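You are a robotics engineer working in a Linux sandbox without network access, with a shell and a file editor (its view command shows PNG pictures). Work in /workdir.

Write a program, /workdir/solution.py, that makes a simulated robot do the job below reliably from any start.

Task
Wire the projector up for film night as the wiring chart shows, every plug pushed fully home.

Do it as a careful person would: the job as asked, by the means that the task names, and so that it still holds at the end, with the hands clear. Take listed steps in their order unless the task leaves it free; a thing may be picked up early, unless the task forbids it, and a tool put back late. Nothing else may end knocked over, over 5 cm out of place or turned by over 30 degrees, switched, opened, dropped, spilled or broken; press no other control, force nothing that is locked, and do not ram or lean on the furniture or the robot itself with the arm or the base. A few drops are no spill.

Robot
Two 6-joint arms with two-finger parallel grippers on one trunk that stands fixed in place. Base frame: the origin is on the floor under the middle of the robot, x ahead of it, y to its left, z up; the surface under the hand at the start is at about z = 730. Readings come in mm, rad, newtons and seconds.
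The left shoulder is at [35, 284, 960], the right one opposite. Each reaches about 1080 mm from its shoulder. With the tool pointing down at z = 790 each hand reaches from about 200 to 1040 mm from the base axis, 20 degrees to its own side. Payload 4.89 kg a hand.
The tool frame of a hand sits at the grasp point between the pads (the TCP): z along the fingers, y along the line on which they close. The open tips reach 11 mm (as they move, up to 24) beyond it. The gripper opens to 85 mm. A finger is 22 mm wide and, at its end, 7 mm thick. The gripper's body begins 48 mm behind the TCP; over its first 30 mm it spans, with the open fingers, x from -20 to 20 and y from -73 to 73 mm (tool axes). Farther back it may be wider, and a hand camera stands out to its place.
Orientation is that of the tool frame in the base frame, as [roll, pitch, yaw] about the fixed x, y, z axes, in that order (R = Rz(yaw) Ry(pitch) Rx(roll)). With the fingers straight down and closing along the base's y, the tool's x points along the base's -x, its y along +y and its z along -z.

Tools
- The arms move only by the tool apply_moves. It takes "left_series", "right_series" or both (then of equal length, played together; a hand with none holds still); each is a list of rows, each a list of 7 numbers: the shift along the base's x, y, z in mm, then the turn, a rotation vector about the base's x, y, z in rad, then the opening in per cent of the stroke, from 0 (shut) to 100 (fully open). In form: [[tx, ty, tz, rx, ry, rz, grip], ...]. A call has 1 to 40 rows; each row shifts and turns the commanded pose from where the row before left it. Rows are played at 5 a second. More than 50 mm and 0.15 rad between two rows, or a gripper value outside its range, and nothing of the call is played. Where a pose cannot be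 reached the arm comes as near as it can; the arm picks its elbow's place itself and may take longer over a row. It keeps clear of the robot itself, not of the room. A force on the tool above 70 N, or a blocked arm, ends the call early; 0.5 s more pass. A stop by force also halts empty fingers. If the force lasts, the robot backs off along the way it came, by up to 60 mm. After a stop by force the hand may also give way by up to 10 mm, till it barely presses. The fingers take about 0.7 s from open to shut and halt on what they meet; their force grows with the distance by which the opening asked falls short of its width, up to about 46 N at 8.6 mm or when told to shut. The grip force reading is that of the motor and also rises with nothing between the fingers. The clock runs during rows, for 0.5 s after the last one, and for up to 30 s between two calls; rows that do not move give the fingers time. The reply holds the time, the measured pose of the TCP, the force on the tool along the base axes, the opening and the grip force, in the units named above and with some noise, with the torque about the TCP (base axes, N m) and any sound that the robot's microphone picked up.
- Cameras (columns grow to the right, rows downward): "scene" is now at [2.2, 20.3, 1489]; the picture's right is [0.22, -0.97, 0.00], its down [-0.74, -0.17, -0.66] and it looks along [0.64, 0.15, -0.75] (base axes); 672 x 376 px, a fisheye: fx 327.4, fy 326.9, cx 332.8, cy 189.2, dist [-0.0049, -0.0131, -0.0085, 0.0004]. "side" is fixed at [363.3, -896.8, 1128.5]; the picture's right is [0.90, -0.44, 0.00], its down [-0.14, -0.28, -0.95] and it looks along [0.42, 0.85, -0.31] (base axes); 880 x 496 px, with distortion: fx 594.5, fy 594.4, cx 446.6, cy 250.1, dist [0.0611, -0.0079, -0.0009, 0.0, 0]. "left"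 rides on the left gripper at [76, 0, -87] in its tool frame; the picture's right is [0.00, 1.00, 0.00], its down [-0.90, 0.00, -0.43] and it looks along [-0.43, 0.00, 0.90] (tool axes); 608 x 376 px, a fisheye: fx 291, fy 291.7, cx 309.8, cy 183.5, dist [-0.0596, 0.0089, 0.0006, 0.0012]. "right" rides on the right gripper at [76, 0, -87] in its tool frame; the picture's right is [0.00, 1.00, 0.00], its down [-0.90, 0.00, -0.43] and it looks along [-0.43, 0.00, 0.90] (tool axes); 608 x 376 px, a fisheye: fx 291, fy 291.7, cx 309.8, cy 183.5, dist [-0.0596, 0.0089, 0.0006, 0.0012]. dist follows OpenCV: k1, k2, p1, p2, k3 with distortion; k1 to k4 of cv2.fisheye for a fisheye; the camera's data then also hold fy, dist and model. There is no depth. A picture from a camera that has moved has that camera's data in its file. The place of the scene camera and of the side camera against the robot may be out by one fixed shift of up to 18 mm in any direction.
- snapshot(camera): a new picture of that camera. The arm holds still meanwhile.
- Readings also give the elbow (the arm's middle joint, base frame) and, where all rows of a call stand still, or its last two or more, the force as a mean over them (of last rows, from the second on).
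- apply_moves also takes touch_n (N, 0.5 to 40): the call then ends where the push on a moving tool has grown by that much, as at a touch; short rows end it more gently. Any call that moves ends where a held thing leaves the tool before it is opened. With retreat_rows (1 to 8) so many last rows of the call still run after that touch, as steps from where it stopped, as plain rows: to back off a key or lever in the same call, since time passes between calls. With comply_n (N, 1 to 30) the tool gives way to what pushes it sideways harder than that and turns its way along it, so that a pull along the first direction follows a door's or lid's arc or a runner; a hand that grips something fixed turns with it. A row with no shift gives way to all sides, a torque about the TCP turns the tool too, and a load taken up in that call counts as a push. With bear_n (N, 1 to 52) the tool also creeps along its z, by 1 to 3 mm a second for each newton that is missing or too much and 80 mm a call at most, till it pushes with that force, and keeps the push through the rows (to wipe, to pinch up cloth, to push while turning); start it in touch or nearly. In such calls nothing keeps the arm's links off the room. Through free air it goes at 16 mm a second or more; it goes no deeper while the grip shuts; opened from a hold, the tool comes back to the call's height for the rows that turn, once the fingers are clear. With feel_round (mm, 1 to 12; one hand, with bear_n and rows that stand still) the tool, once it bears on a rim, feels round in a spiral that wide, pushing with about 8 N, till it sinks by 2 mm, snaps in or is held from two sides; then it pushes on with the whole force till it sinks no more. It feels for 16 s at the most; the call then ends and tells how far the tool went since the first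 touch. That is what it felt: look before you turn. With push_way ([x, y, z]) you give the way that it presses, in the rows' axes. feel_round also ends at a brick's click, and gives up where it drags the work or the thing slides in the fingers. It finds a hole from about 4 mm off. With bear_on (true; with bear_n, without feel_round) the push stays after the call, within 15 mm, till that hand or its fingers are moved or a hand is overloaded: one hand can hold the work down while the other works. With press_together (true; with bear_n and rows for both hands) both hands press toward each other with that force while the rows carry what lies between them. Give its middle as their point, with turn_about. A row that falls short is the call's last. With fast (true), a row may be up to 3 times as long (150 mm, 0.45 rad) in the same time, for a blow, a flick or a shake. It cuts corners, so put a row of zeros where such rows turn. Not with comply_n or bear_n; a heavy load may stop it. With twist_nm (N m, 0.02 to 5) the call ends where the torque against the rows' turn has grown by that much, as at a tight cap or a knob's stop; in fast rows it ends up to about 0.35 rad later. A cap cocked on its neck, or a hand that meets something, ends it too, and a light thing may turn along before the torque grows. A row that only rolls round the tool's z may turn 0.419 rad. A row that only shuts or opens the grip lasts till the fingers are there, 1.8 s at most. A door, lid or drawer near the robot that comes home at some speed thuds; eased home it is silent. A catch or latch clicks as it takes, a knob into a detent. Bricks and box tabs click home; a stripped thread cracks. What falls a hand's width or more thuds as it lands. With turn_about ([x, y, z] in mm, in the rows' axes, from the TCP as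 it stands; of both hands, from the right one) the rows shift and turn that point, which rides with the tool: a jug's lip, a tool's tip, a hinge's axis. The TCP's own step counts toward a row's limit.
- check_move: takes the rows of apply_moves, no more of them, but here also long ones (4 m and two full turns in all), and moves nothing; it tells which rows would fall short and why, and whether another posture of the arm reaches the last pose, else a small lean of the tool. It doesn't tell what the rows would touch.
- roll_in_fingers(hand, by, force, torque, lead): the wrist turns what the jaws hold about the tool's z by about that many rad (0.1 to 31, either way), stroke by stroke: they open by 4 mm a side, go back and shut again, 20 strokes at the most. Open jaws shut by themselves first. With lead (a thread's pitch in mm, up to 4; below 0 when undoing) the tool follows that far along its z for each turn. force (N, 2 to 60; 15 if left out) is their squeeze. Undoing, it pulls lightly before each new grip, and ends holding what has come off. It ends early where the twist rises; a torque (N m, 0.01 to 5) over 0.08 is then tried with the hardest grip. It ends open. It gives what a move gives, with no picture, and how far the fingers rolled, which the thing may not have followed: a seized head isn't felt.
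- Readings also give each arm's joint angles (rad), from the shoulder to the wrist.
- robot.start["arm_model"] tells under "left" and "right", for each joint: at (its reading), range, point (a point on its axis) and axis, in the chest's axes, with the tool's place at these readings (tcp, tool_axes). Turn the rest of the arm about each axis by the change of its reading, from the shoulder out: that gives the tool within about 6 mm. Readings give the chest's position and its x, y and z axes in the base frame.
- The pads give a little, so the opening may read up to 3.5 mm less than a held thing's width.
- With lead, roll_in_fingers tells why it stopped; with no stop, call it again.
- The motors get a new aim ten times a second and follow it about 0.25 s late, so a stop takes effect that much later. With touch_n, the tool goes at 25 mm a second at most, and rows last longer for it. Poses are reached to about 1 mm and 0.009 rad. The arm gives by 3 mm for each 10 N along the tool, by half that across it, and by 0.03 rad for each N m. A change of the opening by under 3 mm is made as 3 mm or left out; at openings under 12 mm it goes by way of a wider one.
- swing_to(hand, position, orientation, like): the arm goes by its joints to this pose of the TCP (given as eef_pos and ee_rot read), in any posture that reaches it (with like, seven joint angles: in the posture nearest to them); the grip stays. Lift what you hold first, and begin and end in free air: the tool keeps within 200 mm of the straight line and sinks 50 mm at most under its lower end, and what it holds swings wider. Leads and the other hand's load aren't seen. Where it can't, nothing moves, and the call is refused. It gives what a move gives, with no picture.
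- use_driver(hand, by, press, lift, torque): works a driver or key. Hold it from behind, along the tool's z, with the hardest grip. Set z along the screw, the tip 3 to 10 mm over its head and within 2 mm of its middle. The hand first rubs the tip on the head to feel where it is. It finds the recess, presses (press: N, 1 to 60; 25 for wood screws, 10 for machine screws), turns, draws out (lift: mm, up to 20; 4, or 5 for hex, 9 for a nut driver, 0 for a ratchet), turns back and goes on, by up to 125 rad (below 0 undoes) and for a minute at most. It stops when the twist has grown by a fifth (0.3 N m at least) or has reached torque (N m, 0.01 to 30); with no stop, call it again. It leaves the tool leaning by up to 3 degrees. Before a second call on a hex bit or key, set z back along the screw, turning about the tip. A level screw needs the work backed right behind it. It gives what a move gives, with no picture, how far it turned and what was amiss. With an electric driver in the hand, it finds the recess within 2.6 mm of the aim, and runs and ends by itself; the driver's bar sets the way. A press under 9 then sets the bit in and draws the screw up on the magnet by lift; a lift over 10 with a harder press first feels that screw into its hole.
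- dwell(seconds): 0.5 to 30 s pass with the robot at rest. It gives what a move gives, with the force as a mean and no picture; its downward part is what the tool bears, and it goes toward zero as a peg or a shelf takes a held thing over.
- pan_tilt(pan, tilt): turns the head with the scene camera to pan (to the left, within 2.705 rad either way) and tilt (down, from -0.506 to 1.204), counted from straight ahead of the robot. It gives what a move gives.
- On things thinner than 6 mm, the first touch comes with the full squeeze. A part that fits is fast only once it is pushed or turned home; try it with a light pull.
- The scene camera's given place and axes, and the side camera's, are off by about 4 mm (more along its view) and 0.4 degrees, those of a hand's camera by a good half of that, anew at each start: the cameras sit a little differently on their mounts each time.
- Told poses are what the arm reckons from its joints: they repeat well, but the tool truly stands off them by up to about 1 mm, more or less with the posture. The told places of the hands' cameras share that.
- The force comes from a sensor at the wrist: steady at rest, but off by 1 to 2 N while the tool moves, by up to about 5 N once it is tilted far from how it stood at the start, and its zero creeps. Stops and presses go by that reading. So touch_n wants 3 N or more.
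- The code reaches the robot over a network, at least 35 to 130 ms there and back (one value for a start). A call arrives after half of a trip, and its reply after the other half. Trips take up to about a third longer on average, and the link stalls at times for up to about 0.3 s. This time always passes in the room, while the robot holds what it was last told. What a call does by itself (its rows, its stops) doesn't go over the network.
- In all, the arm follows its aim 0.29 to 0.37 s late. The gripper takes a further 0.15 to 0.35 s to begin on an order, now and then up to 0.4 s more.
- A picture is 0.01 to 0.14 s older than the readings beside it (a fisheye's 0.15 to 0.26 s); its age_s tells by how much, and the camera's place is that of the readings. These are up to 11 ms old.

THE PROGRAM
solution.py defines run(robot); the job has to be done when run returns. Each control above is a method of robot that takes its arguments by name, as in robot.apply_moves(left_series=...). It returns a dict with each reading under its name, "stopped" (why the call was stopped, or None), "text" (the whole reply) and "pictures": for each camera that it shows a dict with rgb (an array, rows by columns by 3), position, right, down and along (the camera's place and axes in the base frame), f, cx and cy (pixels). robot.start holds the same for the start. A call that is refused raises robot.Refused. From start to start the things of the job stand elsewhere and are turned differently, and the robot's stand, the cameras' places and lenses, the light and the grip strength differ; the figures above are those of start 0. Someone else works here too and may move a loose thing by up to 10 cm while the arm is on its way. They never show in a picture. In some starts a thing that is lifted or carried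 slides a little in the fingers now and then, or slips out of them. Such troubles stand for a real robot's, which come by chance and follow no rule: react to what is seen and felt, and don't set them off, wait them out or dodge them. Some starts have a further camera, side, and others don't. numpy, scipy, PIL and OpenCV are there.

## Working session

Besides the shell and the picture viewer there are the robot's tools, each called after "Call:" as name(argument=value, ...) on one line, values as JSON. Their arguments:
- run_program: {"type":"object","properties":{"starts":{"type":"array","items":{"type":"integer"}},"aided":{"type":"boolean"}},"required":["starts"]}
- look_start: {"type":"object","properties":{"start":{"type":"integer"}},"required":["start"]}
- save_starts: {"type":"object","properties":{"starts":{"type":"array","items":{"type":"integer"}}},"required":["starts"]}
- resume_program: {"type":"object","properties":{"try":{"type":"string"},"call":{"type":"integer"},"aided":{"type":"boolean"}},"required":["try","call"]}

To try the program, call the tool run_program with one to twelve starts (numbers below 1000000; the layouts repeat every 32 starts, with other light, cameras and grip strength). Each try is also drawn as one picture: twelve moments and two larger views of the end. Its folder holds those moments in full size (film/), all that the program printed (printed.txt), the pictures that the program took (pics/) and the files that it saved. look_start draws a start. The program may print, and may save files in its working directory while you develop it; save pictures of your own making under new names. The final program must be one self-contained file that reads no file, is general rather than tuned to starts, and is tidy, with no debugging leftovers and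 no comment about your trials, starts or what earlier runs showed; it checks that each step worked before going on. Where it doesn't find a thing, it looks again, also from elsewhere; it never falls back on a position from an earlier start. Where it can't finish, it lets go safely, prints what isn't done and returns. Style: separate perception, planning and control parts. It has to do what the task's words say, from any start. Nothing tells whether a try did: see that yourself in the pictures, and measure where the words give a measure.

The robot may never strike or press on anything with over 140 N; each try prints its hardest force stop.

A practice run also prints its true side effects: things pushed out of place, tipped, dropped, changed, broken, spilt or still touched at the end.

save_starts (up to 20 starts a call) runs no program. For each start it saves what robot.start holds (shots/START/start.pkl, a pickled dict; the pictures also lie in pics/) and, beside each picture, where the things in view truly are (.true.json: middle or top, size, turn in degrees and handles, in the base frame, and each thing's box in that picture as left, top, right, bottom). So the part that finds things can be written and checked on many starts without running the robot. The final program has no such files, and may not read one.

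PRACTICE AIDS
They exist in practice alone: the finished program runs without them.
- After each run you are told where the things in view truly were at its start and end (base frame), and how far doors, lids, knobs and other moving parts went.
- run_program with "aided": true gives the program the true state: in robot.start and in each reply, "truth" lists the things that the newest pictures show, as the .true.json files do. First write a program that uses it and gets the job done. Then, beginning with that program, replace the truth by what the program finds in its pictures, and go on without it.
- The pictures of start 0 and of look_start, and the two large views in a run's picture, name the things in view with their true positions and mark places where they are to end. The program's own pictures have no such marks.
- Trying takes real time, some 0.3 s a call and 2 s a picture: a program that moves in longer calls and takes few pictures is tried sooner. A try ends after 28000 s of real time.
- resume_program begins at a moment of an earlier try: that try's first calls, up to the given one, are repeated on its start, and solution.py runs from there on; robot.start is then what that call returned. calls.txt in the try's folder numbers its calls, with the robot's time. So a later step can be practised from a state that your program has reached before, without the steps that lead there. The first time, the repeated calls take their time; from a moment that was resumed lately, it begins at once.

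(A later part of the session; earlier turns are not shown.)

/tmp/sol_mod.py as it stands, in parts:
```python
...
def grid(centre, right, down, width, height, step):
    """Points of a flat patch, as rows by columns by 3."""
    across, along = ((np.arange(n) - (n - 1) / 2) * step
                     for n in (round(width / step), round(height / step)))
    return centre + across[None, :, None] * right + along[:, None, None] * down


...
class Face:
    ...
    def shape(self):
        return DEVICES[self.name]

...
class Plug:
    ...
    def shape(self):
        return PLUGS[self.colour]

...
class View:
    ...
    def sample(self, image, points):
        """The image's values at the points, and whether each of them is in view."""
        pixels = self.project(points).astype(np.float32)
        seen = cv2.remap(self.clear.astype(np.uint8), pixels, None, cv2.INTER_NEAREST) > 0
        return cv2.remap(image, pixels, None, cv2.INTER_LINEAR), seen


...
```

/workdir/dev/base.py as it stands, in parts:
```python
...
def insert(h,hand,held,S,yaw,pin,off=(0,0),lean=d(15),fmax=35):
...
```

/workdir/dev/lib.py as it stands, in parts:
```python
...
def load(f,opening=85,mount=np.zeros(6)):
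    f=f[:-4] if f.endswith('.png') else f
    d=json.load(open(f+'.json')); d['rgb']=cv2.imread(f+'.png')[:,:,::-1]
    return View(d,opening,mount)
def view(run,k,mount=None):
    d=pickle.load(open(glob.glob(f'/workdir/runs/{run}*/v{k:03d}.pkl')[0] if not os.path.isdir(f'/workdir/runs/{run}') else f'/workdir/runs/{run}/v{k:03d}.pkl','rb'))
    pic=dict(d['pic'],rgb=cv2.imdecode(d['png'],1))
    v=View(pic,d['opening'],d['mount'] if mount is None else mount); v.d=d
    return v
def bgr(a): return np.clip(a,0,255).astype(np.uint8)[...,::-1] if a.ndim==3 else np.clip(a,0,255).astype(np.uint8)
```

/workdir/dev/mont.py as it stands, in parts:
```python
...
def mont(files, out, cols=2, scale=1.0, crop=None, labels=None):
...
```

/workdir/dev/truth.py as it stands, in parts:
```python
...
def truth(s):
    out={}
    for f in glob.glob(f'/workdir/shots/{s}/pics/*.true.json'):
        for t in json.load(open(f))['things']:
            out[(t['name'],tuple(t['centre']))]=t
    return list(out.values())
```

```bash
cd /workdir; cat parts/50_reach.py parts/70_control.py dev/harness.py dev/lib.py dev/truth.py; cat /tmp/exp.py
```

```text
# =============================================================================
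# Planning: where the hands can go
# =============================================================================

class Reach:
    """How much stretch an arm has left at a pose, from the robot's own arm model."""

    def __init__(self, start, name):
        model = start["arm_model"][name]
        points = np.array(model["point"]) + start["chest position"]
        normal, wrist_axis = np.array(model["axis"][1]), np.array(model["axis"][5])
        tcp, along = np.array(model["tcp"]) + start["chest position"], np.array(model["tool_axes"][2])

        def in_plane(link):
            return np.linalg.norm(link - (link @ normal) * normal)

        self.pivot = points[0]
        self.length = in_plane(points[3] - points[1]) + in_plane(points[4] - points[3])
        self.wrist_link = abs((points[6] - points[5]) @ wrist_axis)
        self.tool_length = abs((tcp - points[5]) @ along)
        self.offset = (tcp - self.tool_length * along - self.pivot) @ normal

    def spare(self, pose):
        along = pose.axes[:, 2]
        wrist = pose.place - self.tool_length * along - self.pivot
        swing = heading_of(wrist) - np.arcsin(np.clip(self.offset / np.hypot(*wrist[:2]), -1, 1))
        if abs(pose.heading - swing) > 2.8:
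            return -np.inf
        link = np.cross(along, -rightward(swing))
        wrist = wrist - self.wrist_link * link / np.linalg.norm(link)
        return self.length - np.hypot(wrist @ ahead(swing), wrist[2])


def viewpoint(target, heading, lean, distance, above_axis=0.0):
    """The pose whose camera sees the target at that distance, so far ahead of its axis."""
    slope = lean + CAMERA_TILT + above_axis
    camera = target - distance * (np.sin(slope) * ahead(heading) - np.cos(slope) * UP)
    return Pose(camera - tool_axes(heading, lean) @ CAMERA_IN_TOOL, heading, lean)


# =============================================================================
# Control
# =============================================================================

@dataclass(frozen=True)
class Pose:
    """Where a hand's grasp point is, which way the hand faces and how far its fingers lean that way."""
    place: np.ndarray
    heading: float
    lean: float

    @property
    def axes(self):
        return tool_axes(self.heading, self.lean)

    def shifted(self, shift):
        return replace(self, place=self.place + shift)

    def toward(self, other, part):
        return Pose(self.place + part * (other.place - self.place),
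                    self.heading + part * (other.heading - self.heading),
                    self.lean + part * (other.lean - self.lean))


def pose_of(place, axes):
    heading = wrapped(heading_of(axes[:, 1]) - np.pi / 2)
    return Pose(place, heading, np.arctan2(axes[:, 2] @ ahead(heading), -axes[2, 2]))


class Hand:
    """One arm with its gripper and camera. It keeps track of the pose that the arm was told."""

    def __init__(self, body, name):
        self.body, self.name = body, name
        self.side = 1 if name == "left" else -1
        self.mount = np.zeros(6)
        self.asked_opening = FULL_OPENING
        self.forget_aim()

    def _reading(self, name):
        return self.body.reading[f"{self.name}_{name}"]

    @property
    def place(self):
        return np.array(self._reading("eef_pos"), float)

    @property
    def axes(self):
        return Rotation.from_euler("xyz", self._reading("ee_rot")).as_matrix()

    @property
    def force(self):
        return np.array(self._reading("contact_force"), float)

    @property
    def opening(self):
        return float(self._reading("grip_width"))

    @property
    def aim(self):
        return pose_of(self.aim_place, self.aim_axes)

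    def forget_aim(self):
        self.aim_place, self.aim_axes = self.place, self.axes

    def still_row(self):
        return [0.0] * 6 + [float(np.clip(100 * self.asked_opening / FULL_OPENING, 0, 100))]

    def rows_through(self, poses, step):
        """Rows that lead through the poses; the aim moves on to the last one."""
        rows = []
        for goal in poses:
            start = self.aim
            turn = abs(goal.heading - start.heading) + abs(goal.lean - start.lean)
            count = max(1, int(np.ceil(max(np.linalg.norm(goal.place - start.place) / step,
                                           turn / min(0.12, step / 100)))))
            for k in range(1, count + 1):
                pose = start.toward(goal, k / count)
                twist = Rotation.from_matrix(pose.axes @ self.aim_axes.T).as_rotvec()
                rows.append([*map(float, pose.place - self.aim_place), *map(float, twist), self.still_row()[6]])
                self.aim_place, self.aim_axes = pose.place, pose.axes
        return rows

    def go(self, *poses, step=40.0, settle=0, **guards):
        """Moves through the poses; tells whether it got there unstopped."""
        return self.body.play({self: self.rows_through(poses, step)}, settle, **guards)

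    def shift(self, shift, **options):
        return self.go(self.aim.shifted(shift), **options)

    def grip(self, opening):
        self.asked_opening = opening
        self.body.play({self: [self.still_row()]}, settle=2)

    def rest(self):
        self.body.play({self: []}, settle=3)

    def look(self):
        picture = self.body.robot.snapshot(camera=self.name)["pictures"][self.name]
        return View(picture, self.opening, self.mount)

    def look_from(self, *poses, **options):
        self.go(*poses, settle=3, **options)
        return self.look()


class Body:
    """Plays the hands' rows and keeps the newest readings and the sounds."""

    def __init__(self, robot):
        self.robot, self.reading = robot, robot.start
        self.sounds = []
        self.hands = [Hand(self, name) for name in HANDS]

    def other(self, hand):
        return next(h for h in self.hands if h is not hand)

    def go(self, goals, settle=0):
        """Moves several hands at once, each through its poses."""
        return self.play({hand: hand.rows_through(poses, 40.0) for hand, poses in goals.items()}, settle)

    def play(self, rows, settle=0, **guards):
        length = max(map(len, rows.values())) + settle
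        rows = {hand: series + [hand.still_row()] * (length - len(series)) for hand, series in rows.items()}
        for first in range(0, length, 40):
            series = {f"{hand.name}_series": part[first:first + 40] for hand, part in rows.items()}
            self.reading = self.robot.apply_moves(**series, **guards)
            self.sounds += [line for line in self.reading["text"].splitlines() if line.startswith("heard")]
            if self.reading["stopped"]:
                for hand in rows:
                    hand.forget_aim()
                return False
        for hand in rows:
            if np.linalg.norm(hand.force) < 4.0:
                hand.aim_place = hand.aim_place + 0.25 * (hand.place - hand.aim_place)
        return True


# ---- development harness
import pickle as _pk, time as _time
_LOG=open('log.txt','w')
def log(*a): print(*a,file=_LOG,flush=True)
np.set_printoptions(suppress=True,precision=2,linewidth=200)
_VIEWS=[]
class _Spy:
    def __init__(s,r): s._r=r; s.start=r.start; s.Refused=r.Refused; s.n=0; s.truth=r.start.get('truth')
    def __getattr__(s,name):
        def call(**kw):
            s.n+=1
            r=getattr(s._r,name)(**kw)
            s.truth=r.get('truth',s.truth)
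            if name=='apply_moves':
                for h in HANDS:
                    if h+'_series' in kw:
                        extra=[l[:110] for l in r['text'].split('\n') if not l.startswith(('left','right','clock','chest','head'))]
                        p=pose_of(np.array(r[h+'_eef_pos']),Rotation.from_euler('xyz',r[h+'_ee_rot']).as_matrix())
                        log(f"#{s.n} t{r['clock']} {h[0]} n{len(kw[h+'_series'])}",r[h+'_eef_pos'],'h%.1f l%.1f'%(np.degrees(p.heading),np.degrees(p.lean)),'F',r[h+'_contact_force'],'w',r[h+'_grip_width'],{k:v for k,v in kw.items() if 'series' not in k and k not in('push_way','turn_about')} or '',extra or '')
            elif name=='snapshot': log(f'#{s.n} snap',kw['camera'],'view',len(_VIEWS))
            return r
        return call
_look=Hand.look
def _look2(self):
    pic=self.body.robot.snapshot(camera=self.name)["pictures"][self.name]
    k=len(_VIEWS); _VIEWS.append(1)
    d={a:b for a,b in pic.items() if a!='rgb'}
    _pk.dump(dict(pic=d,png=cv2.imencode('.png',pic['rgb'])[1],opening=self.opening,mount=self.mount,hand=self.name,place=self.place,axes=self.axes,truth=self.body.robot.truth),open(f'v{k:03d}.pkl','wb'))
    return View(pic,self.opening,self.mount)
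Hand.look=_look2
_run=run
def run(robot):
    _run(_Spy(robot))
import glob, json, cv2, numpy as np, sys, os, pickle
src=''.join(open(f).read() for f in sorted(glob.glob('/workdir/parts/*.py')))
open('/tmp/sol_mod.py','w').write(src)
sys.path.insert(0,'/tmp'); sys.path.insert(0,'/workdir/dev')
from sol_mod import *
from mont import mont
np.set_printoptions(suppress=True,precision=2,linewidth=170)
def load(f,opening=85,mount=np.zeros(6)):
    f=f[:-4] if f.endswith('.png') else f
    d=json.load(open(f+'.json')); d['rgb']=cv2.imread(f+'.png')[:,:,::-1]
    return View(d,opening,mount)
def view(run,k,mount=None):
    d=pickle.load(open(glob.glob(f'/workdir/runs/{run}*/v{k:03d}.pkl')[0] if not os.path.isdir(f'/workdir/runs/{run}') else f'/workdir/runs/{run}/v{k:03d}.pkl','rb'))
    pic=dict(d['pic'],rgb=cv2.imdecode(d['png'],1))
    v=View(pic,d['opening'],d['mount'] if mount is None else mount); v.d=d
    return v
def bgr(a): return np.clip(a,0,255).astype(np.uint8)[...,::-1] if a.ndim==3 else np.clip(a,0,255).astype(np.uint8)
import json,glob
def truth(s):
    out={}
    for f in glob.glob(f'/workdir/shots/{s}/pics/*.true.json'):
        for t in json.load(open(f))['things']:
            out[(t['name'],tuple(t['centre']))]=t
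    return list(out.values())
def run(robot):
    d=np.radians
    body=Body(robot); L,R=body.hands
    reach={h:Reach(robot.start,h.name) for h in body.hands}
    P=lambda x,y,z,h=0,l=0: Pose(np.array([x,y,z],float),d(h),d(l))
    body.go({L:[P(716,200,993)],R:[P(716,-330,993)]},3); L.look(); R.look()
    body.go({L:[P(730,280,920,0,42)],R:[P(730,-370,920,0,42)]},3); vs=[L.look(),R.look()]
    body.go({L:[P(730,80,920,0,42)],R:[P(650,-520,1000)]},3); vs+=[L.look()]
    body.go({L:[P(600,480,1000)],R:[P(730,-150,920,0,42)]},3); vs+=[R.look()]
    F=find_faces(vs,list(DEVICES))
    for f in F.values(): log(f)
    f=F['PROJECTOR']
    for h in (R,L):
        o=body.other(h)
        if h is L: o.go(P(600,-520,1000))
        vs=[]
        for hd,l,dist,ab in ((0,45,230,0),(-38,35,230,-3),(-38,5,230,0),(0,0,210,0),(38,5,230,0),(38,35,230,-3),(0,30,170,8),(0,15,230,-15)):
            p=viewpoint(f.point(-h.side*50,10),f.heading+d(hd),d(l),dist,d(ab))
            while reach[h].spare(p)<15: p=p.shifted(np.array([-7,7*h.side,0]))
            vs.append(h.look_from(p))
        g,m=fit_face(vs,f,True); log(h.name,g,m[:3],np.degrees(m[3:])); h.mount=m
        h.look_from(viewpoint(f.point(0,190)+ahead(f.heading)*290,f.heading,d(55),330,d(-5)))
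    L.go(P(600,480,1000))
```

```bash
cd /workdir; for s in 1 3 5 8 11 19 21 23 26 28 30 31; do echo == $s; grep -v '^#' runs/008_start$s/log.txt | sed 's/Face(name=//; s/middle=array//; s/np.float64//g' | cut -c1-170; done; python -c "
import pickle
d=pickle.load(open('runs/008_start1/v002.pkl','rb'))
for t in d['truth'] if isinstance(d['truth'],list) else d['truth'].items(): print(t)
" | cut -c1-400
```

```text
== 1
'PROJECTOR', ([865.57, -59.78, 781.59]), heading=(0.023222363899937634), score=0.9195225834846497)
'LOUDSPEAKER', ([868.02, 303.28, 779.47]), heading=(0.19193704125803612), score=0.9370378851890564)
'POWER SUPPLY', ([883.4 , 155.5 , 780.55]), heading=(-0.0023854906129955676), score=0.9109607934951782)
'MODEM', ([ 875.92, -277.56,  780.71]), heading=(0.0010724894934525115), score=0.8768214583396912)
'MEDIA PLAYER', ([ 876.37, -426.92,  780.76]), heading=(-0.009233220040668932), score=0.8596574068069458)
right 'PROJECTOR', ([861.56, -60.09, 781.67]), heading=(0.012623881239177657), score=0.8931016325950623) [ 2.41 -0.09  1.71] [ 0.42 -0.06 -0.03]
left 'PROJECTOR', ([861.26, -60.53, 781.96]), heading=(0.013879331155538209), score=0.9547596573829651) [-1.73 -1.54 -6.22] [ 0.33 -0.31 -0.34]
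== 3
'PROJECTOR', ([ 857.78, -156.36,  782.08]), heading=(0.005850369248099384), score=0.9298084378242493)
'LOUDSPEAKER', ([854.39, 187.36, 780.6 ]), heading=(-0.04589771447456697), score=0.9411569833755493)
'POWER SUPPLY', ([882.56,  53.58, 780.28]), heading=(0.009093267998001158), score=0.9155869483947754)
'MODEM', ([ 881.14, -377.16,  783.51]), heading=(-0.0074716866469964), score=0.9530951380729675)
'MEDIA PLAYER', ([ 880.62, -526.04,  784.56]), heading=(-0.020142878988982288), score=0.8577882051467896)
right 'PROJECTOR', ([ 855.33, -153.66,  782.41]), heading=(0.002089619857643507), score=0.9531614780426025) [ 0.43 -2.68 -2.31] [ 0.31 -0.39 -0.27]
left 'PROJECTOR', ([ 854.51, -154.97,  781.7 ]), heading=(0.00484264388704148), score=0.9523234367370605) [-1.75 -0.79 -2.9 ] [ 0.31 -0.39 -0.01]
== 5
'PROJECTOR', ([862.88, -55.74, 776.54]), heading=(0.08416460533860924), score=0.9243569374084473)
'LOUDSPEAKER', ([850.41, 307.8 , 775.73]), heading=(-0.15651193753526102), score=0.9541077613830566)
'POWER SUPPLY', ([880.96, 155.35, 776.03]), heading=(-0.001339365834332376), score=0.9177016019821167)
'MODEM', ([ 881.62, -274.14,  784.37]), heading=(-0.0016321955140821453), score=0.9315187931060791)
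'MEDIA PLAYER', ([ 882.47, -423.77,  784.14]), heading=(-0.01516866449119781), score=0.8539418578147888)
right 'PROJECTOR', ([862.54, -56.02, 782.97]), heading=(0.08476957799405246), score=0.9520067572593689) [-0.43 -3.65 -1.92] [0.3  0.13 0.06]
left 'PROJECTOR', ([861.99, -54.86, 781.6 ]), heading=(0.08239076738554507), score=0.9591610431671143) [-0.25  0.64 -4.95] [ 0.74 -0.16 -0.01]
== 8
'PROJECTOR', ([909.96,  -3.19, 779.48]), heading=(-0.06302365257132456), score=0.9206792712211609)
'LOUDSPEAKER', ([898.81, 347.48, 779.76]), heading=(-0.026739851736043697), score=0.9298560619354248)
'POWER SUPPLY', ([928.75, 203.56, 779.36]), heading=(0.0017274021393290243), score=0.9082370400428772)
'MODEM', ([ 928.81, -225.9 ,  779.91]), heading=(-0.008979742804926638), score=0.9594912528991699)
'MEDIA PLAYER', ([ 927.38, -375.18,  781.56]), heading=(-0.01706802727829328), score=0.8976565599441528)
right 'PROJECTOR', ([910.84,  -1.06, 782.54]), heading=(-0.060825603070245496), score=0.9575841426849365) [ 0.31 -0.13 -0.88] [ 0.41 -0.18 -0.08]
left 'PROJECTOR', ([910.27,  -1.39, 780.85]), heading=(-0.0617007898312815), score=0.952733039855957) [ 1.72  1.33 -2.35] [ 0.07 -0.14  0.23]
== 11
'PROJECTOR', ([872.81,  -2.28, 781.42]), heading=(0.03035489385758046), score=0.9209303855895996)
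'LOUDSPEAKER', ([840.2 , 337.81, 780.51]), heading=(0.2687030432884437), score=0.9368240237236023)
'POWER SUPPLY', ([878.88, 204.35, 781.05]), heading=(0.0042406132241230125), score=0.9035373330116272)
'MODEM', ([ 878.34, -226.69,  781.67]), heading=(-0.005176781487068505), score=0.9381956458091736)
'MEDIA PLAYER', ([ 877.71, -376.08,  782.4 ]), heading=(-0.013489829340856022), score=0.8643474578857422)
right 'PROJECTOR', ([872.64,  -0.64, 782.59]), heading=(0.032537246036286036), score=0.9451574087142944) [ 0.09 -1.67 -0.22] [ 0.46 -0.45  0.14]
left 'PROJECTOR', ([874.38,  -2.52, 782.22]), heading=(0.028563515051127468), score=0.9467436671257019) [-1.78  0.09 -0.38] [ 0.38 -0.27 -0.06]
== 19
'PROJECTOR', ([883.07,  -6.1 , 779.11]), heading=(0.00021199039210631425), score=0.9055346250534058)
'LOUDSPEAKER', ([864.43, 322.99, 780.04]), heading=(0.45680425312851064), score=0.8906105756759644)
'POWER SUPPLY', ([882.21, 208.42, 779.81]), heading=(0.004973758434743825), score=0.8807274699211121)
'MODEM', ([ 880.47, -224.77,  779.27]), heading=(0.009832501646672091), score=0.9599165916442871)
'MEDIA PLAYER', ([ 877.76, -374.12,  780.4 ]), heading=(-0.025288999933042473), score=0.9162535667419434)
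right 'PROJECTOR', ([879.04,  -8.05, 782.12]), heading=(-0.002269091025376162), score=0.9584879875183105) [ 0.23  0.56 -1.83] [ 0.25 -0.05 -0.04]
left 'PROJECTOR', ([880.3 ,  -8.61, 781.67]), heading=(0.00040188120580214115), score=0.9484208822250366) [-2.4  -0.6  -3.68] [ 0.37  0.06 -0.06]
== 21
'PROJECTOR', ([ 878.21, -161.24,  781.21]), heading=(-0.0010740510775680738), score=0.9337024092674255)
'LOUDSPEAKER', ([856.35, 172.37, 781.54]), heading=(0.24510926908391625), score=0.9109944701194763)
'POWER SUPPLY', ([878.69,  53.86, 781.14]), heading=(-0.014727359215187055), score=0.8787354230880737)
'MODEM', ([ 877.55, -378.14,  781.78]), heading=(-0.004308751508403728), score=0.9639192819595337)
'MEDIA PLAYER', ([ 877.37, -527.73,  782.48]), heading=(-0.018780066965196678), score=0.8889250755310059)
right 'PROJECTOR', ([ 879.52, -158.37,  781.4 ]), heading=(0.0016020414281545789), score=0.9567513465881348) [ 2.11 -1.65  2.16] [ 0.48 -0.23 -0.21]
left 'PROJECTOR', ([ 879.92, -158.29,  783.29]), heading=(0.0024668086087260258), score=0.946049690246582) [ 0.44  0.96 -0.36] [ 0.13 -0.31  0.08]
== 23
'PROJECTOR', ([909.03,  -7.92, 782.08]), heading=(-0.0628915301575005), score=0.869933009147644)
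'LOUDSPEAKER', ([897.78, 349.52, 781.87]), heading=(0.0037693755069989165), score=0.8904892206192017)
'POWER SUPPLY', ([931.2 , 202.89, 779.24]), heading=(0.014013457463582301), score=0.8512229919433594)
'MODEM', ([ 928.96, -225.01,  783.71]), heading=(0.0064618170204880955), score=0.9522415995597839)
'MEDIA PLAYER', ([ 925.89, -374.46,  785.35]), heading=(-0.017729345423358207), score=0.8855651021003723)
right 'PROJECTOR', ([911.08,  -7.88, 782.  ]), heading=(-0.06098770580615722), score=0.9597806930541992) [-1.81 -2.    3.  ] [ 0.12 -0.36 -0.03]
left 'PROJECTOR', ([909.84,  -8.73, 781.6 ]), heading=(-0.0617984253371273), score=0.946729302406311) [ 1.66 -0.55 -4.55] [ 0.38 -0.06 -0.05]
== 26
'PROJECTOR', ([ 861.58, -104.73,  778.1 ]), heading=(-0.035372297755967765), score=0.9343954920768738)
'LOUDSPEAKER', ([848.99, 252.41, 781.8 ]), heading=(-0.12659506648577246), score=0.9489904046058655)
'POWER SUPPLY', ([879.57, 103.76, 781.63]), heading=(-0.004113528655584177), score=0.9132408499717712)
'MODEM', ([ 877.4 , -326.57,  778.33]), heading=(-0.0031450023344628954), score=0.9665724039077759)
'MEDIA PLAYER', ([ 876.65, -475.55,  779.02]), heading=(-0.0221054015249513), score=0.9091213345527649)
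right 'PROJECTOR', ([ 862.25, -102.92,  782.66]), heading=(-0.03125066007705529), score=0.9582781791687012) [ 0.33  2.25 -1.26] [ 0.48 -0.27 -0.02]
left 'PROJECTOR', ([ 863.24, -104.03,  781.99]), heading=(-0.0306933070987312), score=0.9579863548278809) [ 1.01 -1.6  -0.04] [ 0.49 -0.02 -0.07]
== 28
'PROJECTOR', ([878.51, -62.55, 783.9 ]), heading=(-0.011295361418700835), score=0.9097606539726257)
'LOUDSPEAKER', ([840.05, 284.35, 780.74]), heading=(-0.01625537644222861), score=0.9365097880363464)
'POWER SUPPLY', ([877.11, 155.16, 779.87]), heading=(-0.01299769755801964), score=0.8876821398735046)
'MODEM', ([ 875.34, -279.47,  784.39]), heading=(-0.008402784949248083), score=0.9587942361831665)
'MEDIA PLAYER', ([ 873.07, -428.12,  785.09]), heading=(-0.025566413143759275), score=0.903749942779541)
right 'PROJECTOR', ([880.2 , -58.7 , 782.94]), heading=(-0.006487842935841851), score=0.9627501368522644) [ 1.91 -1.97  3.42] [ 0.37 -0.3  -0.04]
left 'PROJECTOR', ([877.97, -60.37, 781.69]), heading=(-0.004031317459414093), score=0.9529857635498047) [-0.69  0.52 -0.69] [0.31 0.2  0.23]
== 30
'PROJECTOR', ([903.75,  35.97, 782.57]), heading=(0.052254635800202835), score=0.915472149848938)
'LOUDSPEAKER', ([924.94, 388.57, 780.86]), heading=(0.001853813862873647), score=0.9066415429115295)
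'POWER SUPPLY', ([932.65, 253.82, 781.28]), heading=(-0.0013042223357613522), score=0.9005924463272095)
'MODEM', ([ 929.22, -175.87,  781.58]), heading=(-0.009240822110406888), score=0.9348992109298706)
'MEDIA PLAYER', ([ 926.21, -326.  ,  782.85]), heading=(-0.004700291728473502), score=0.8775393962860107)
right 'PROJECTOR', ([904.48,  35.96, 782.42]), heading=(0.04909661807659892), score=0.9557507634162903) [ 0.08 -1.1   2.43] [ 0.47 -0.12 -0.16]
left 'PROJECTOR', ([902.91,  35.97, 782.36]), heading=(0.04811918301925986), score=0.9535687565803528) [-0.99 -2.76 -4.83] [ 0.32 -0.35 -0.17]
== 31
'PROJECTOR', ([868.46, -10.23, 780.19]), heading=(0.014174478824885943), score=0.9256365299224854)
'LOUDSPEAKER', ([844.47, 357.32, 780.43]), heading=(0.0367154089651582), score=0.9449385404586792)
'POWER SUPPLY', ([878.51, 204.91, 780.49]), heading=(-0.003941872741007152), score=0.8939391374588013)
'MODEM', ([ 880.73, -227.29,  784.17]), heading=(0.01190435180833246), score=0.9400066137313843)
'MEDIA PLAYER', ([ 879.39, -376.44,  785.59]), heading=(-0.011579385578524445), score=0.8814051151275635)
right 'PROJECTOR', ([869.85,  -9.81, 783.01]), heading=(0.01265531355085738), score=0.9479982256889343) [ 0.4  -1.01 -0.56] [-0.13 -0.28 -0.23]
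left 'PROJECTOR', ([868.39,  -9.89, 780.34]), heading=(0.013895171480225612), score=0.9530218839645386) [-0.93 -0.52 -1.34] [ 0.11 -0.24  0.09]
{'name': 'red lead', 'centre': [806.0, 66.0, 733.0], 'corners': [[795.0, 246.0, 736.0], [795.0, 246.0, 736.0], [831.0, -112.0, 736.0], [831.0, -112.0, 736.0]], 'top_z': 736.0}
{'name': 'red plug', 'centre': [797.0, 269.0, 736.0], 'size': [12.0, 12.0, 50.0], 'yaw': -7.0, 'tilt': 90, 'foot_top_z': [730.0, 742.0]}
{'name': 'red plug', 'centre': [832.0, -134.0, 736.0], 'size': [12.0, 12.0, 50.0], 'yaw': -178.0, 'tilt': 90, 'foot_top_z': [730.0, 742.0]}
{'name': 'green lead', 'centre': [675.0, -4.0, 733.0], 'corners': [[658.0, 242.0, 735.0], [658.0, 242.0, 735.0], [687.0, -251.0, 735.0], [687.0, -251.0, 735.0]], 'top_z': 736.0}
{'name': 'green plug', 'centre': [656.0, 267.0, 735.0], 'size': [11.0, 11.0, 54.0], 'yaw': 3.0, 'tilt': 90, 'foot_top_z': [730.0, 741.0]}
{'name': 'green plug', 'centre': [688.0, -276.0, 735.0], 'size': [11.0, 11.0, 54.0], 'yaw': -177.0, 'tilt': 90, 'foot_top_z': [730.0, 741.0]}
{'name': 'black lead', 'centre': [796.0, -104.0, 734.0], 'corners': [[840.0, 113.0, 736.0], [748.0, -321.0, 736.0], [748.0, -321.0, 736.0], [840.0, 113.0, 736.0]], 'top_z': 736.0}
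{'name': 'black plug', 'centre': [844.0, 135.0, 736.0], 'size': [21.0, 12.0, 49.0], 'yaw': -10.0, 'tilt': 90, 'foot_top_z': [730.0, 742.0]}
{'name': 'black plug', 'centre': [744.0, -343.0, 736.0], 'size': [21.0, 12.0, 49.0], 'yaw': 169.0, 'tilt': 90, 'foot_top_z': [730.0, 742.0]}
{'name': 'blue lead', 'centre': [649.0, -214.0, 733.0], 'corners': [[636.0, -32.0, 737.0], [636.0, -32.0, 737.0], [659.0, -396.0, 737.0], [659.0, -396.0, 737.0]], 'top_z': 737.0}
{'name': 'blue plug', 'centre': [634.0, -8.0, 737.0], 'size': [16.0, 14.0, 53.0], 'yaw': 4.0, 'tilt': 90, 'foot_top_z': [730.0, 744.0]}
{'name': 'blue plug', 'centre': [660.0, -420.0, 737.0], 'size': [16.0, 14.0, 53.0], 'yaw': -176.0, 'tilt': 90, 'foot_top_z': [730.0, 744.0]}
{'name': 'loudspeaker', 'centre': [943.0, 317.0, 806.0], 'size': [110.0, 159.0, 153.0], 'yaw': -80.0, 'tilt': 0, 'foot_top_z': [730.0, 883.0]}
{'name': 'projector', 'centre': [948.0, -60.0, 776.0], 'size': [250.0, 171.0, 93.0], 'yaw': -89.0, 'tilt': 0, 'foot_top_z': [730.0, 823.0]}
```

```bash
cd /workdir; for s in 1 3 5 8 11 19 21 23 26 28 30 31; do stat -c '%y %n' runs/008_start$s/v000.pkl runs/008_start$s/v023.pkl | cut -c12-19,36-; done | tr '\n' ' '; cat dev/mont.py; cat > /tmp/a.py <<'E'
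import sys; sys.path.insert(0,'/workdir/dev')
from lib import *
ims=[]
for s in (5,19,21,23,28,30):
    out=None
    pts=grid(np.array([760,-70,735.]),np.array([0,-1.,0]),np.array([-1.,0,0]),1150,400,1.25)
    best=np.full(pts.shape[:2],1e9); out=np.zeros(pts.shape)
    for k in (0,1):
        v=view(f'008_start{s}',k)
        im,seen=v.sample(v.rgb,pts)
        d=np.linalg.norm(pts-v.place,axis=2)+1e5*~seen
        m=(d<best)&seen; out[m]=im[m]; best[m]=d[m]
    ims.append(bgr(out))
cv2.imwrite('view/a.png',np.vstack([np.hstack(ims[i:i+2]) for i in (0,2,4)]))
E
python /tmp/a.py
```

```text
14:43:45 runs/008_start1/v000.pkl 14:47:02 runs/008_start1/v023.pkl 14:44:00 runs/008_start3/v000.pkl 14:47:10 runs/008_start3/v023.pkl 14:43:28 runs/008_start5/v000.pkl 14:46:23 runs/008_start5/v023.pkl 14:43:45 runs/008_start8/v000.pkl 14:47:05 runs/008_start8/v023.pkl 14:43:29 runs/008_start11/v000.pkl 14:46:36 runs/008_start11/v023.pkl 14:43:44 runs/008_start19/v000.pkl 14:47:11 runs/008_start19/v023.pkl 14:43:59 runs/008_start21/v000.pkl 14:47:07 runs/008_start21/v023.pkl 14:44:00 runs/008_start23/v000.pkl 14:47:10 runs/008_start23/v023.pkl 14:43:29 runs/008_start26/v000.pkl 14:46:25 runs/008_start26/v023.pkl 14:44:01 runs/008_start28/v000.pkl 14:47:12 runs/008_start28/v023.pkl 14:43:29 runs/008_start30/v000.pkl 14:46:31 runs/008_start30/v023.pkl 14:43:43 runs/008_start31/v000.pkl 14:47:08 runs/008_start31/v023.pkl import sys, cv2, numpy as np
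def mont(files, out, cols=2, scale=1.0, crop=None, labels=None):
    ims=[]
    for i,f in enumerate(files):
        im=cv2.imread(f) if isinstance(f,str) else f
        if im is None: im=np.zeros((100,100,3),np.uint8)
        if crop: im=im[crop[1]:crop[3],crop[0]:crop[2]]
        if scale!=1: im=cv2.resize(im,None,fx=scale,fy=scale,interpolation=cv2.INTER_CUBIC if scale>1 else cv2.INTER_AREA)
        im=im.copy()
        if labels: cv2.putText(im,str(labels[i]),(5,18),0,0.6,(0,255,255),2)
        ims.append(im)
    h=max(i.shape[0] for i in ims); w=max(i.shape[1] for i in ims)
    rows=(len(ims)+cols-1)//cols
    M=np.zeros((rows*h,cols*w,3),np.uint8)
    for k,im in enumerate(ims):
        if im.ndim==2: im=cv2.cvtColor(im,cv2.COLOR_GRAY2BGR)
        M[(k//cols)*h:(k//cols)*h+im.shape[0],(k%cols)*w:(k%cols)*w+im.shape[1]]=im
    cv2.imwrite(out,M)
```

View /workdir/view/a.png

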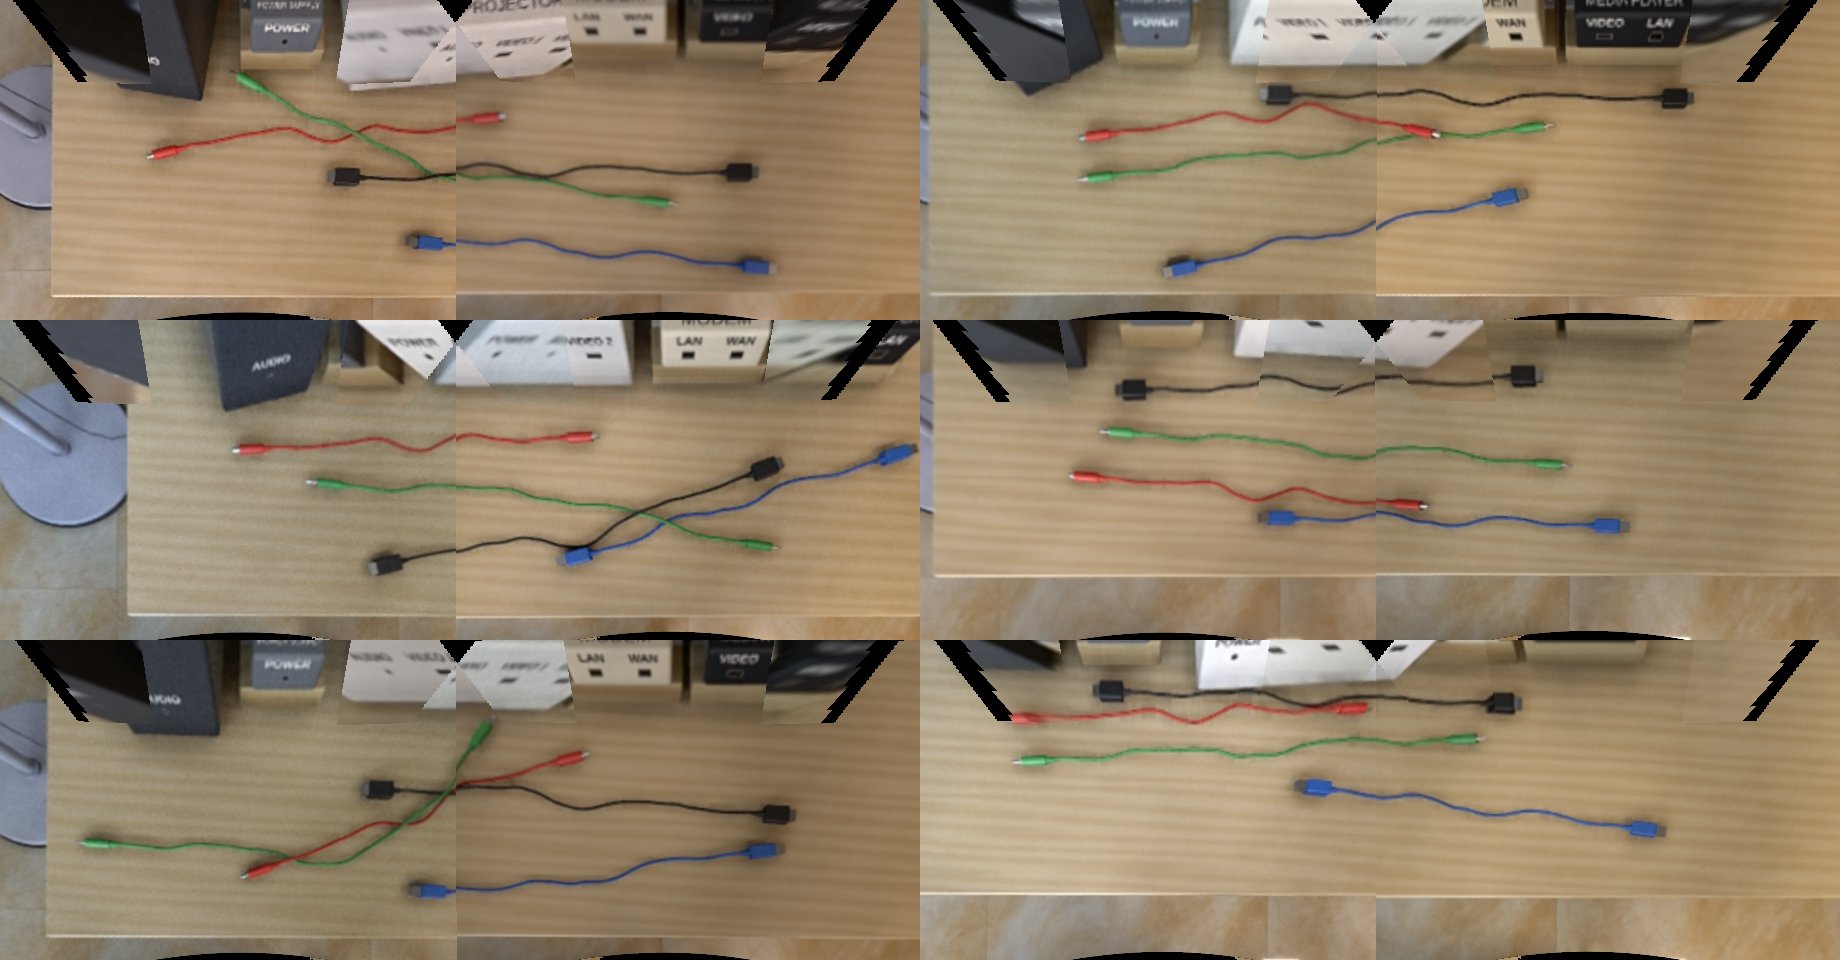

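```bash
cd /workdir; cat > /tmp/a.py <<'E'
import sys; sys.path.insert(0,'/workdir/dev')
from lib import *
from truth import truth
names=set()
for s in range(32):
    T=truth(s)
    for t in T: names.add(t['name'])
    pj=[t for t in T if t['name']=='projector']; sp=[t for t in T if t['name']=='loudspeaker']
    row=f"{s:2d} pj({pj[0]['centre'][0]-85.5:.0f},{pj[0]['centre'][1]:.0f},{pj[0]['yaw']+90:.0f}) sp({sp[0]['centre'][0]-80:.0f},{sp[0]['centre'][1]:.0f},{sp[0]['yaw']+90:.0f}) " if pj and sp else f'{s} ? '
    for c in ('red','green','black','blue'):
        P=sorted([t for t in T if t['name']==c+' plug'],key=lambda t:-t['centre'][1])
        row+=' '+c[:3]+''.join(f"({t['centre'][0]:.0f},{t['centre'][1]:.0f},{(t['yaw']+90+180)%360-180:.0f}{'^' if t['foot_top_z'][1]>745 or t['tilt']!=90 else ''})" for t in P)
    print(row)
print(names)
E
python /tmp/a.py
```

```text
0 ?  red(758,326,94)(786,-82,-86) gre(721,237,98)(801,-301,-82) bla(825,-23,90)(822,-512,-90) blu(645,23,89)(639,-390,-91)
1 ?  red(797,269,83)(832,-134,-88) gre(656,267,93)(688,-276,-87) bla(844,135,80)(744,-343,-101) blu(634,-8,94)(660,-420,-86)
2 ?  red(747,331,94)(779,-78,-86) gre(756,170,85)(709,-364,-78) bla(648,156,107)(788,-311,-74) blu(669,-5,90)(667,-418,-90)
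3 ?  red(811,265,90)(810,-144,-90) gre(682,92,102)(796,-436,-88) bla(760,-77,112)(757,-548,-84) blu(671,-130,96)(711,-541,-84)
4 ?  red(746,312,94)(772,-96,-86) gre(677,307,92)(693,-237,-88) bla(724,-6,94)(758,-494,-86) blu(623,84,96)(667,-327,-84)
5 ?  red(775,300,104)(810,-107,-85) gre(866,196,60)(706,-319,-97) bla(743,70,87)(741,-419,-90) blu(660,-30,85)(624,-441,-95)
6 ?  red(734,251,103)(816,-151,-78) gre(665,288,92)(689,-255,-88) bla(773,165,86)(737,-322,-92) blu(725,-84,87)(701,-496,-93)
7 ?  red(819,210,87)(795,-198,-93) gre(677,217,96)(783,-305,-89) bla(748,50,85)(671,-433,-99) blu(652,-119,123)(748,-512,-86)
8 ?  red(865,400,92)(877,-9,-88) gre(830,262,91)(766,-269,-84) bla(790,166,90)(804,-322,-88) blu(686,-31,100)(756,-438,-80)
9 ?  red(771,290,91)(777,-119,-89) gre(746,211,85)(702,-331,-95) bla(833,-18,93)(855,-507,-87) blu(741,-88,85)(749,-501,-86)
10 ?  red(835,343,84)(787,-64,-99) gre(713,322,102)(761,-210,-104) bla(835,-46,84)(787,-533,-96) blu(660,-49,88)(647,-462,-92)
11 ?  red(785,423,94)(811,14,-86) gre(727,387,99)(813,-150,-83) bla(746,67,105)(836,-414,-83) blu(648,-4,92)(664,-417,-88)
12 ?  red(746,380,98)(805,-26,-83) gre(728,291,95)(771,-249,-86) bla(750,129,121^)(717,-329,-94^) blu(677,-41,102)(766,-444,-81)
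13 ?  red(809,433,90)(807,23,-90) gre(677,291,-67)(761,-231,116) bla(740,143,115)(823,-333,-81) blu(654,61,96)(699,-350,-84)
14 pj(850,-16,-1) sp(831,342,-8)  red(747,317,97)(815,-88,-82) gre(703,356,98)(781,-182,-82) bla(752,119,103)(844,-362,-79) blu(644,122,88)(632,-291,-92)
15 ?  red(771,258,96)(818,-149,-83) gre(705,279,101)(829,-248,-64) bla(716,50,106)(848,-422,-76) blu(647,-16,92)(663,-429,-88)
16 ?  red(804,318,95)(838,-90,-85) gre(770,256,96)(820,-282,-90) bla(862,26,64^)(709,-435,-104) blu(638,76,100)(711,-331,-80)
17 ?  red(813,223,95)(847,-185,-86) gre(849,153,83)(786,-386,-97) bla(733,116,91)(743,-373,-89) blu(646,-50,88)(629,-463,-92)
18 ?  red(756,275,97)(786,-133,-91) gre(672,170,85)(629,-372,-95) bla(841,61,79)(751,-420,-101) blu(670,-111,89)(662,-524,-91)
19 ?  red(792,280,97)(796,-124,-104^) gre(739,279,97)(803,-261,-83) bla(842,52,90)(839,-437,-90) blu(624,174,103)(715,-228,-77)
20 pj(852,1,7) sp(849,341,-9)  red(728,368,101)(808,-34,-79) gre(705,445,90)(700,-99,-90) bla(767,32,94)(804,-455,-86) blu(656,-32,88)(644,-445,-92)
21 ?  red(799,192,92)(815,-218,-88) gre(757,97,83)(680,-441,-99) bla(656,21,104)(775,-446,-70) blu(667,-215,104)(791,-608,-72)
22 ?  red(762,216,97)(812,-190,-83) gre(717,232,93)(733,-311,-89) bla(780,58,82^)(828,-426,-79) blu(738,-23,81^)(711,-435,-92)
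23 ?  red(766,299,85)(728,-109,-95) gre(822,258,85)(777,-284,-95) bla(875,239,91)(885,-250,-89) blu(713,58,88)(701,-355,-92)
24 ?  red(786,305,92)(802,-105,-88) gre(734,354,78)(619,-176,-105) bla(736,110,103)(842,-367,-77) blu(623,135,92)(689,-269,-89)
25 ?  red(847,377,94)(874,-32,-86) gre(804,295,97)(872,-244,-83) bla(778,199,91)(787,-290,-89) blu(676,145,89)(670,-268,-91)
26 ?  red(719,256,97)(791,-145,-92) gre(686,153,92)(701,-391,-88) bla(764,126,103)(772,-360,-88) blu(640,-119,97)(687,-529,-83)
27 ?  red(753,317,94)(724,-90,-97) gre(678,166,91)(689,-378,-89) bla(640,25,147)(846,-395,-78) blu(631,-28,92)(644,-441,-88)
28 ?  red(676,179,109)(811,-206,-76) gre(709,382,86)(843,-98,-32^) bla(777,28,88)(743,-459,-93) blu(650,-33,88)(698,-443,-84)
29 ?  red(769,258,100)(840,-145,-80) gre(658,231,92)(674,-313,-88) bla(744,149,88)(697,-335,-101^) blu(720,-13,108)(713,-418,-92)
30 ?  red(863,375,92)(874,-34,-88) gre(809,366,93)(837,-177,-87) bla(896,267,88)(881,-222,-92) blu(775,12,83)(725,-398,-97)
31 ?  red(819,307,91)(825,-103,-89) gre(676,407,95)(722,-135,-85) bla(774,9,93)(803,-479,-87) blu(651,137,100)(723,-270,-80)
{'projector', 'red lead', 'green lead', 'blue plug', 'black lead', 'black plug', 'red plug', 'loudspeaker', 'green plug', 'blue lead'}
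```

```bash
cd /workdir; ls runs/00[5-7]_start0/pics | head -70; cat dev/base.py | head -80
```

```text
runs/005_start0/pics:
000_left.json
000_left.png
000_right.json
000_right.png
000_scene.json
000_scene.png
000_side.json
000_side.png
005_left.json
005_left.png
009_left.json
009_left.png
011_left.json
011_left.png
014_left.json
014_left.png
016_left.json
016_left.png
020_right.json
020_right.png
022_left.json
022_left.png
023_right.json
023_right.png
026_left.json
026_left.png
027_right.json
027_right.png
033_left.json
033_left.png
034_right.json
034_right.png

runs/006_start0/pics:
000_left.json
000_left.png
000_right.json
000_right.png
000_scene.json
000_scene.png
000_side.json
000_side.png
003_left.json
003_left.png
007_left.json
007_left.png
011_left.json
011_left.png
013_left.json
013_left.png
021_left.json
021_left.png
044_left.json
044_left.png
049_left.json
049_left.png
053_left.json
053_left.png
056_left.json
056_left.png
060_left.json
060_left.png
062_left.json
062_left.png
070_left.json
070_left.png
093_left.json
093_left.png
098_left.json
import numpy as np, cv2, pickle, json
from scipy.spatial.transform import Rotation as Rot
d=np.radians
LOG=open('log.txt','w')
def log(*a): print(*a,file=LOG,flush=True)
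def tool_rot(yaw, lean):
    R0 = np.diag([-1.0, 1.0, -1.0])
    return Rot.from_euler('z', yaw).as_matrix() @ Rot.from_euler('y', -lean).as_matrix() @ R0

class H:
    def __init__(s, robot):
        s.r = robot; s.last = robot.start; s.grip = {'left':100., 'right':100.}; s.n=0
    def pose(s, h):
        return np.array(s.last[h+'_eef_pos'],float), Rot.from_euler('xyz', s.last[h+'_ee_rot']).as_matrix()
    def rows(s, h, p, R, grip=None, step=45., n=1):
        p0, R0 = s.pose(h)
        d = np.array(p,float)-p0
        rv = Rot.from_matrix(R@R0.T).as_rotvec() if R is not None else np.zeros(3)
        n = int(max(n, np.ceil(np.linalg.norm(d)/step), np.ceil(np.linalg.norm(rv)/0.14)))
        if grip is not None: s.grip[h]=grip
        return [[*(d/n), *(rv/n), s.grip[h]] for _ in range(n)]
    def play(s,h,rows,tag='',**kw):
        rows=[[float(x) for x in r] for r in rows]
        s.last = s.r.apply_moves(**{h+'_series': rows}, **kw); s.n+=1
        extra=[l for l in s.last['text'].split('\n') if not l.startswith(('left','right','clock','chest','head'))]
        log(s.n,tag,h,s.last[h+'_eef_pos'],np.round(s.last[h+'_ee_rot'],3),'F',s.last[h+'_contact_force'],'T',s.last[h+'_ft_torque'],'w',s.last[h+'_grip_width'],s.last[h+'_grip_force'],'t',s.last['clock'],[e[:260] for e in extra])
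        return s.last
    def go(s, h, p, R=None, grip=None, step=45., n=1, settle=2, **kw):
        rows = s.rows(h,p,R,grip,step,n)+[[0]*6+[s.grip[h]]]*(0 if kw else settle)
        return s.play(h,rows,'go %s'%np.round(p,1),**kw)
    def snap(s,c): s.n+=1; return s.r.snapshot(camera=c)
    def shift(s,h,v,n=1,grip=None,settle=0,tag='shift',**kw):
        if grip is not None: s.grip[h]=grip
        return s.play(h,[[*(np.array(v,float)/n),0,0,0,s.grip[h]]]*n+[[0]*6+[s.grip[h]]]*settle,tag,**kw)

def pick(h,hand,c,yaw,w,lean=d(15)):
    a=np.array([np.cos(yaw),np.sin(yaw),0]); R=tool_rot(yaw,lean)
    zt=730.5+24*np.cos(lean)+11*np.sin(lean)
    p=np.array(c,float)-a*(3+(zt-c[2])*np.tan(lean)); p[2]=zt
    h.go(hand,p+[0,0,120],R,grip=(w+12)/0.85)
    h.go(hand,p+[0,0,15],R); h.snap(hand)
    h.go(hand,p,R,n=3)
    h.shift(hand,[0,0,0],grip=0,settle=3); h.snap(hand)
    p,R=h.pose(hand)
    held=(R.T@(np.array(c)-p)); held[1]=0
    h.shift(hand,[0,0,100],n=5,settle=2); h.snap(hand)
    return held

def exact(h,hand,p,R):
    h.go(hand,p,R)
    for i in range(2):
        h.go(hand,p,R,settle=1)

def insert(h,hand,held,S,yaw,pin,off=(0,0),lean=d(15),fmax=35):
    R=tool_rot(yaw,lean); a=np.array([np.cos(yaw),np.sin(yaw),0]); s=np.array([-a[1],a[0],0])
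    S=np.array(S,float)+off[0]*s+[0,0,off[1]]
    p=S-a*(15+pin+4)-R@held
    h.go(hand,p-a*60+[0,0,50],R)
    h.go(hand,p-a*20,R)
    exact(h,hand,p,R); h.snap(hand)
    log('home at',np.round(p+a*(pin+4),1))
    for k in range(18):
        r=h.shift(hand,a*1.5,settle=2,tag='in')
        if -np.dot(r[hand+'_contact_force'],a)>fmax or abs(np.dot(r[hand+'_contact_force'],a))>fmax: break
    h.snap(hand)
    f=abs(np.dot(r[hand+'_contact_force'],a))
    h.shift(hand,-a*f*0.16,settle=2,tag='relax')
    h.shift(hand,[0,0,0],grip=(r[hand+'_grip_width']+12)/.85,settle=2)
    h.shift(hand,-a*12+[0,0,60],n=4,settle=2); h.snap(hand)
    h.shift(hand,-a*50+[0,0,60],n=4)
```

```bash
cd /workdir; python - <<'E'
import sys; sys.path.insert(0,'/workdir/dev')
from mont import mont
import glob
fs=[f'runs/006_start0/pics/{k:03d}_left.png' for k in (3,7,11,13,21,44)]
mont(fs,'view/a.png',cols=3,labels=[f[-12:] for f in fs])
E
```

```text
(no output)
```

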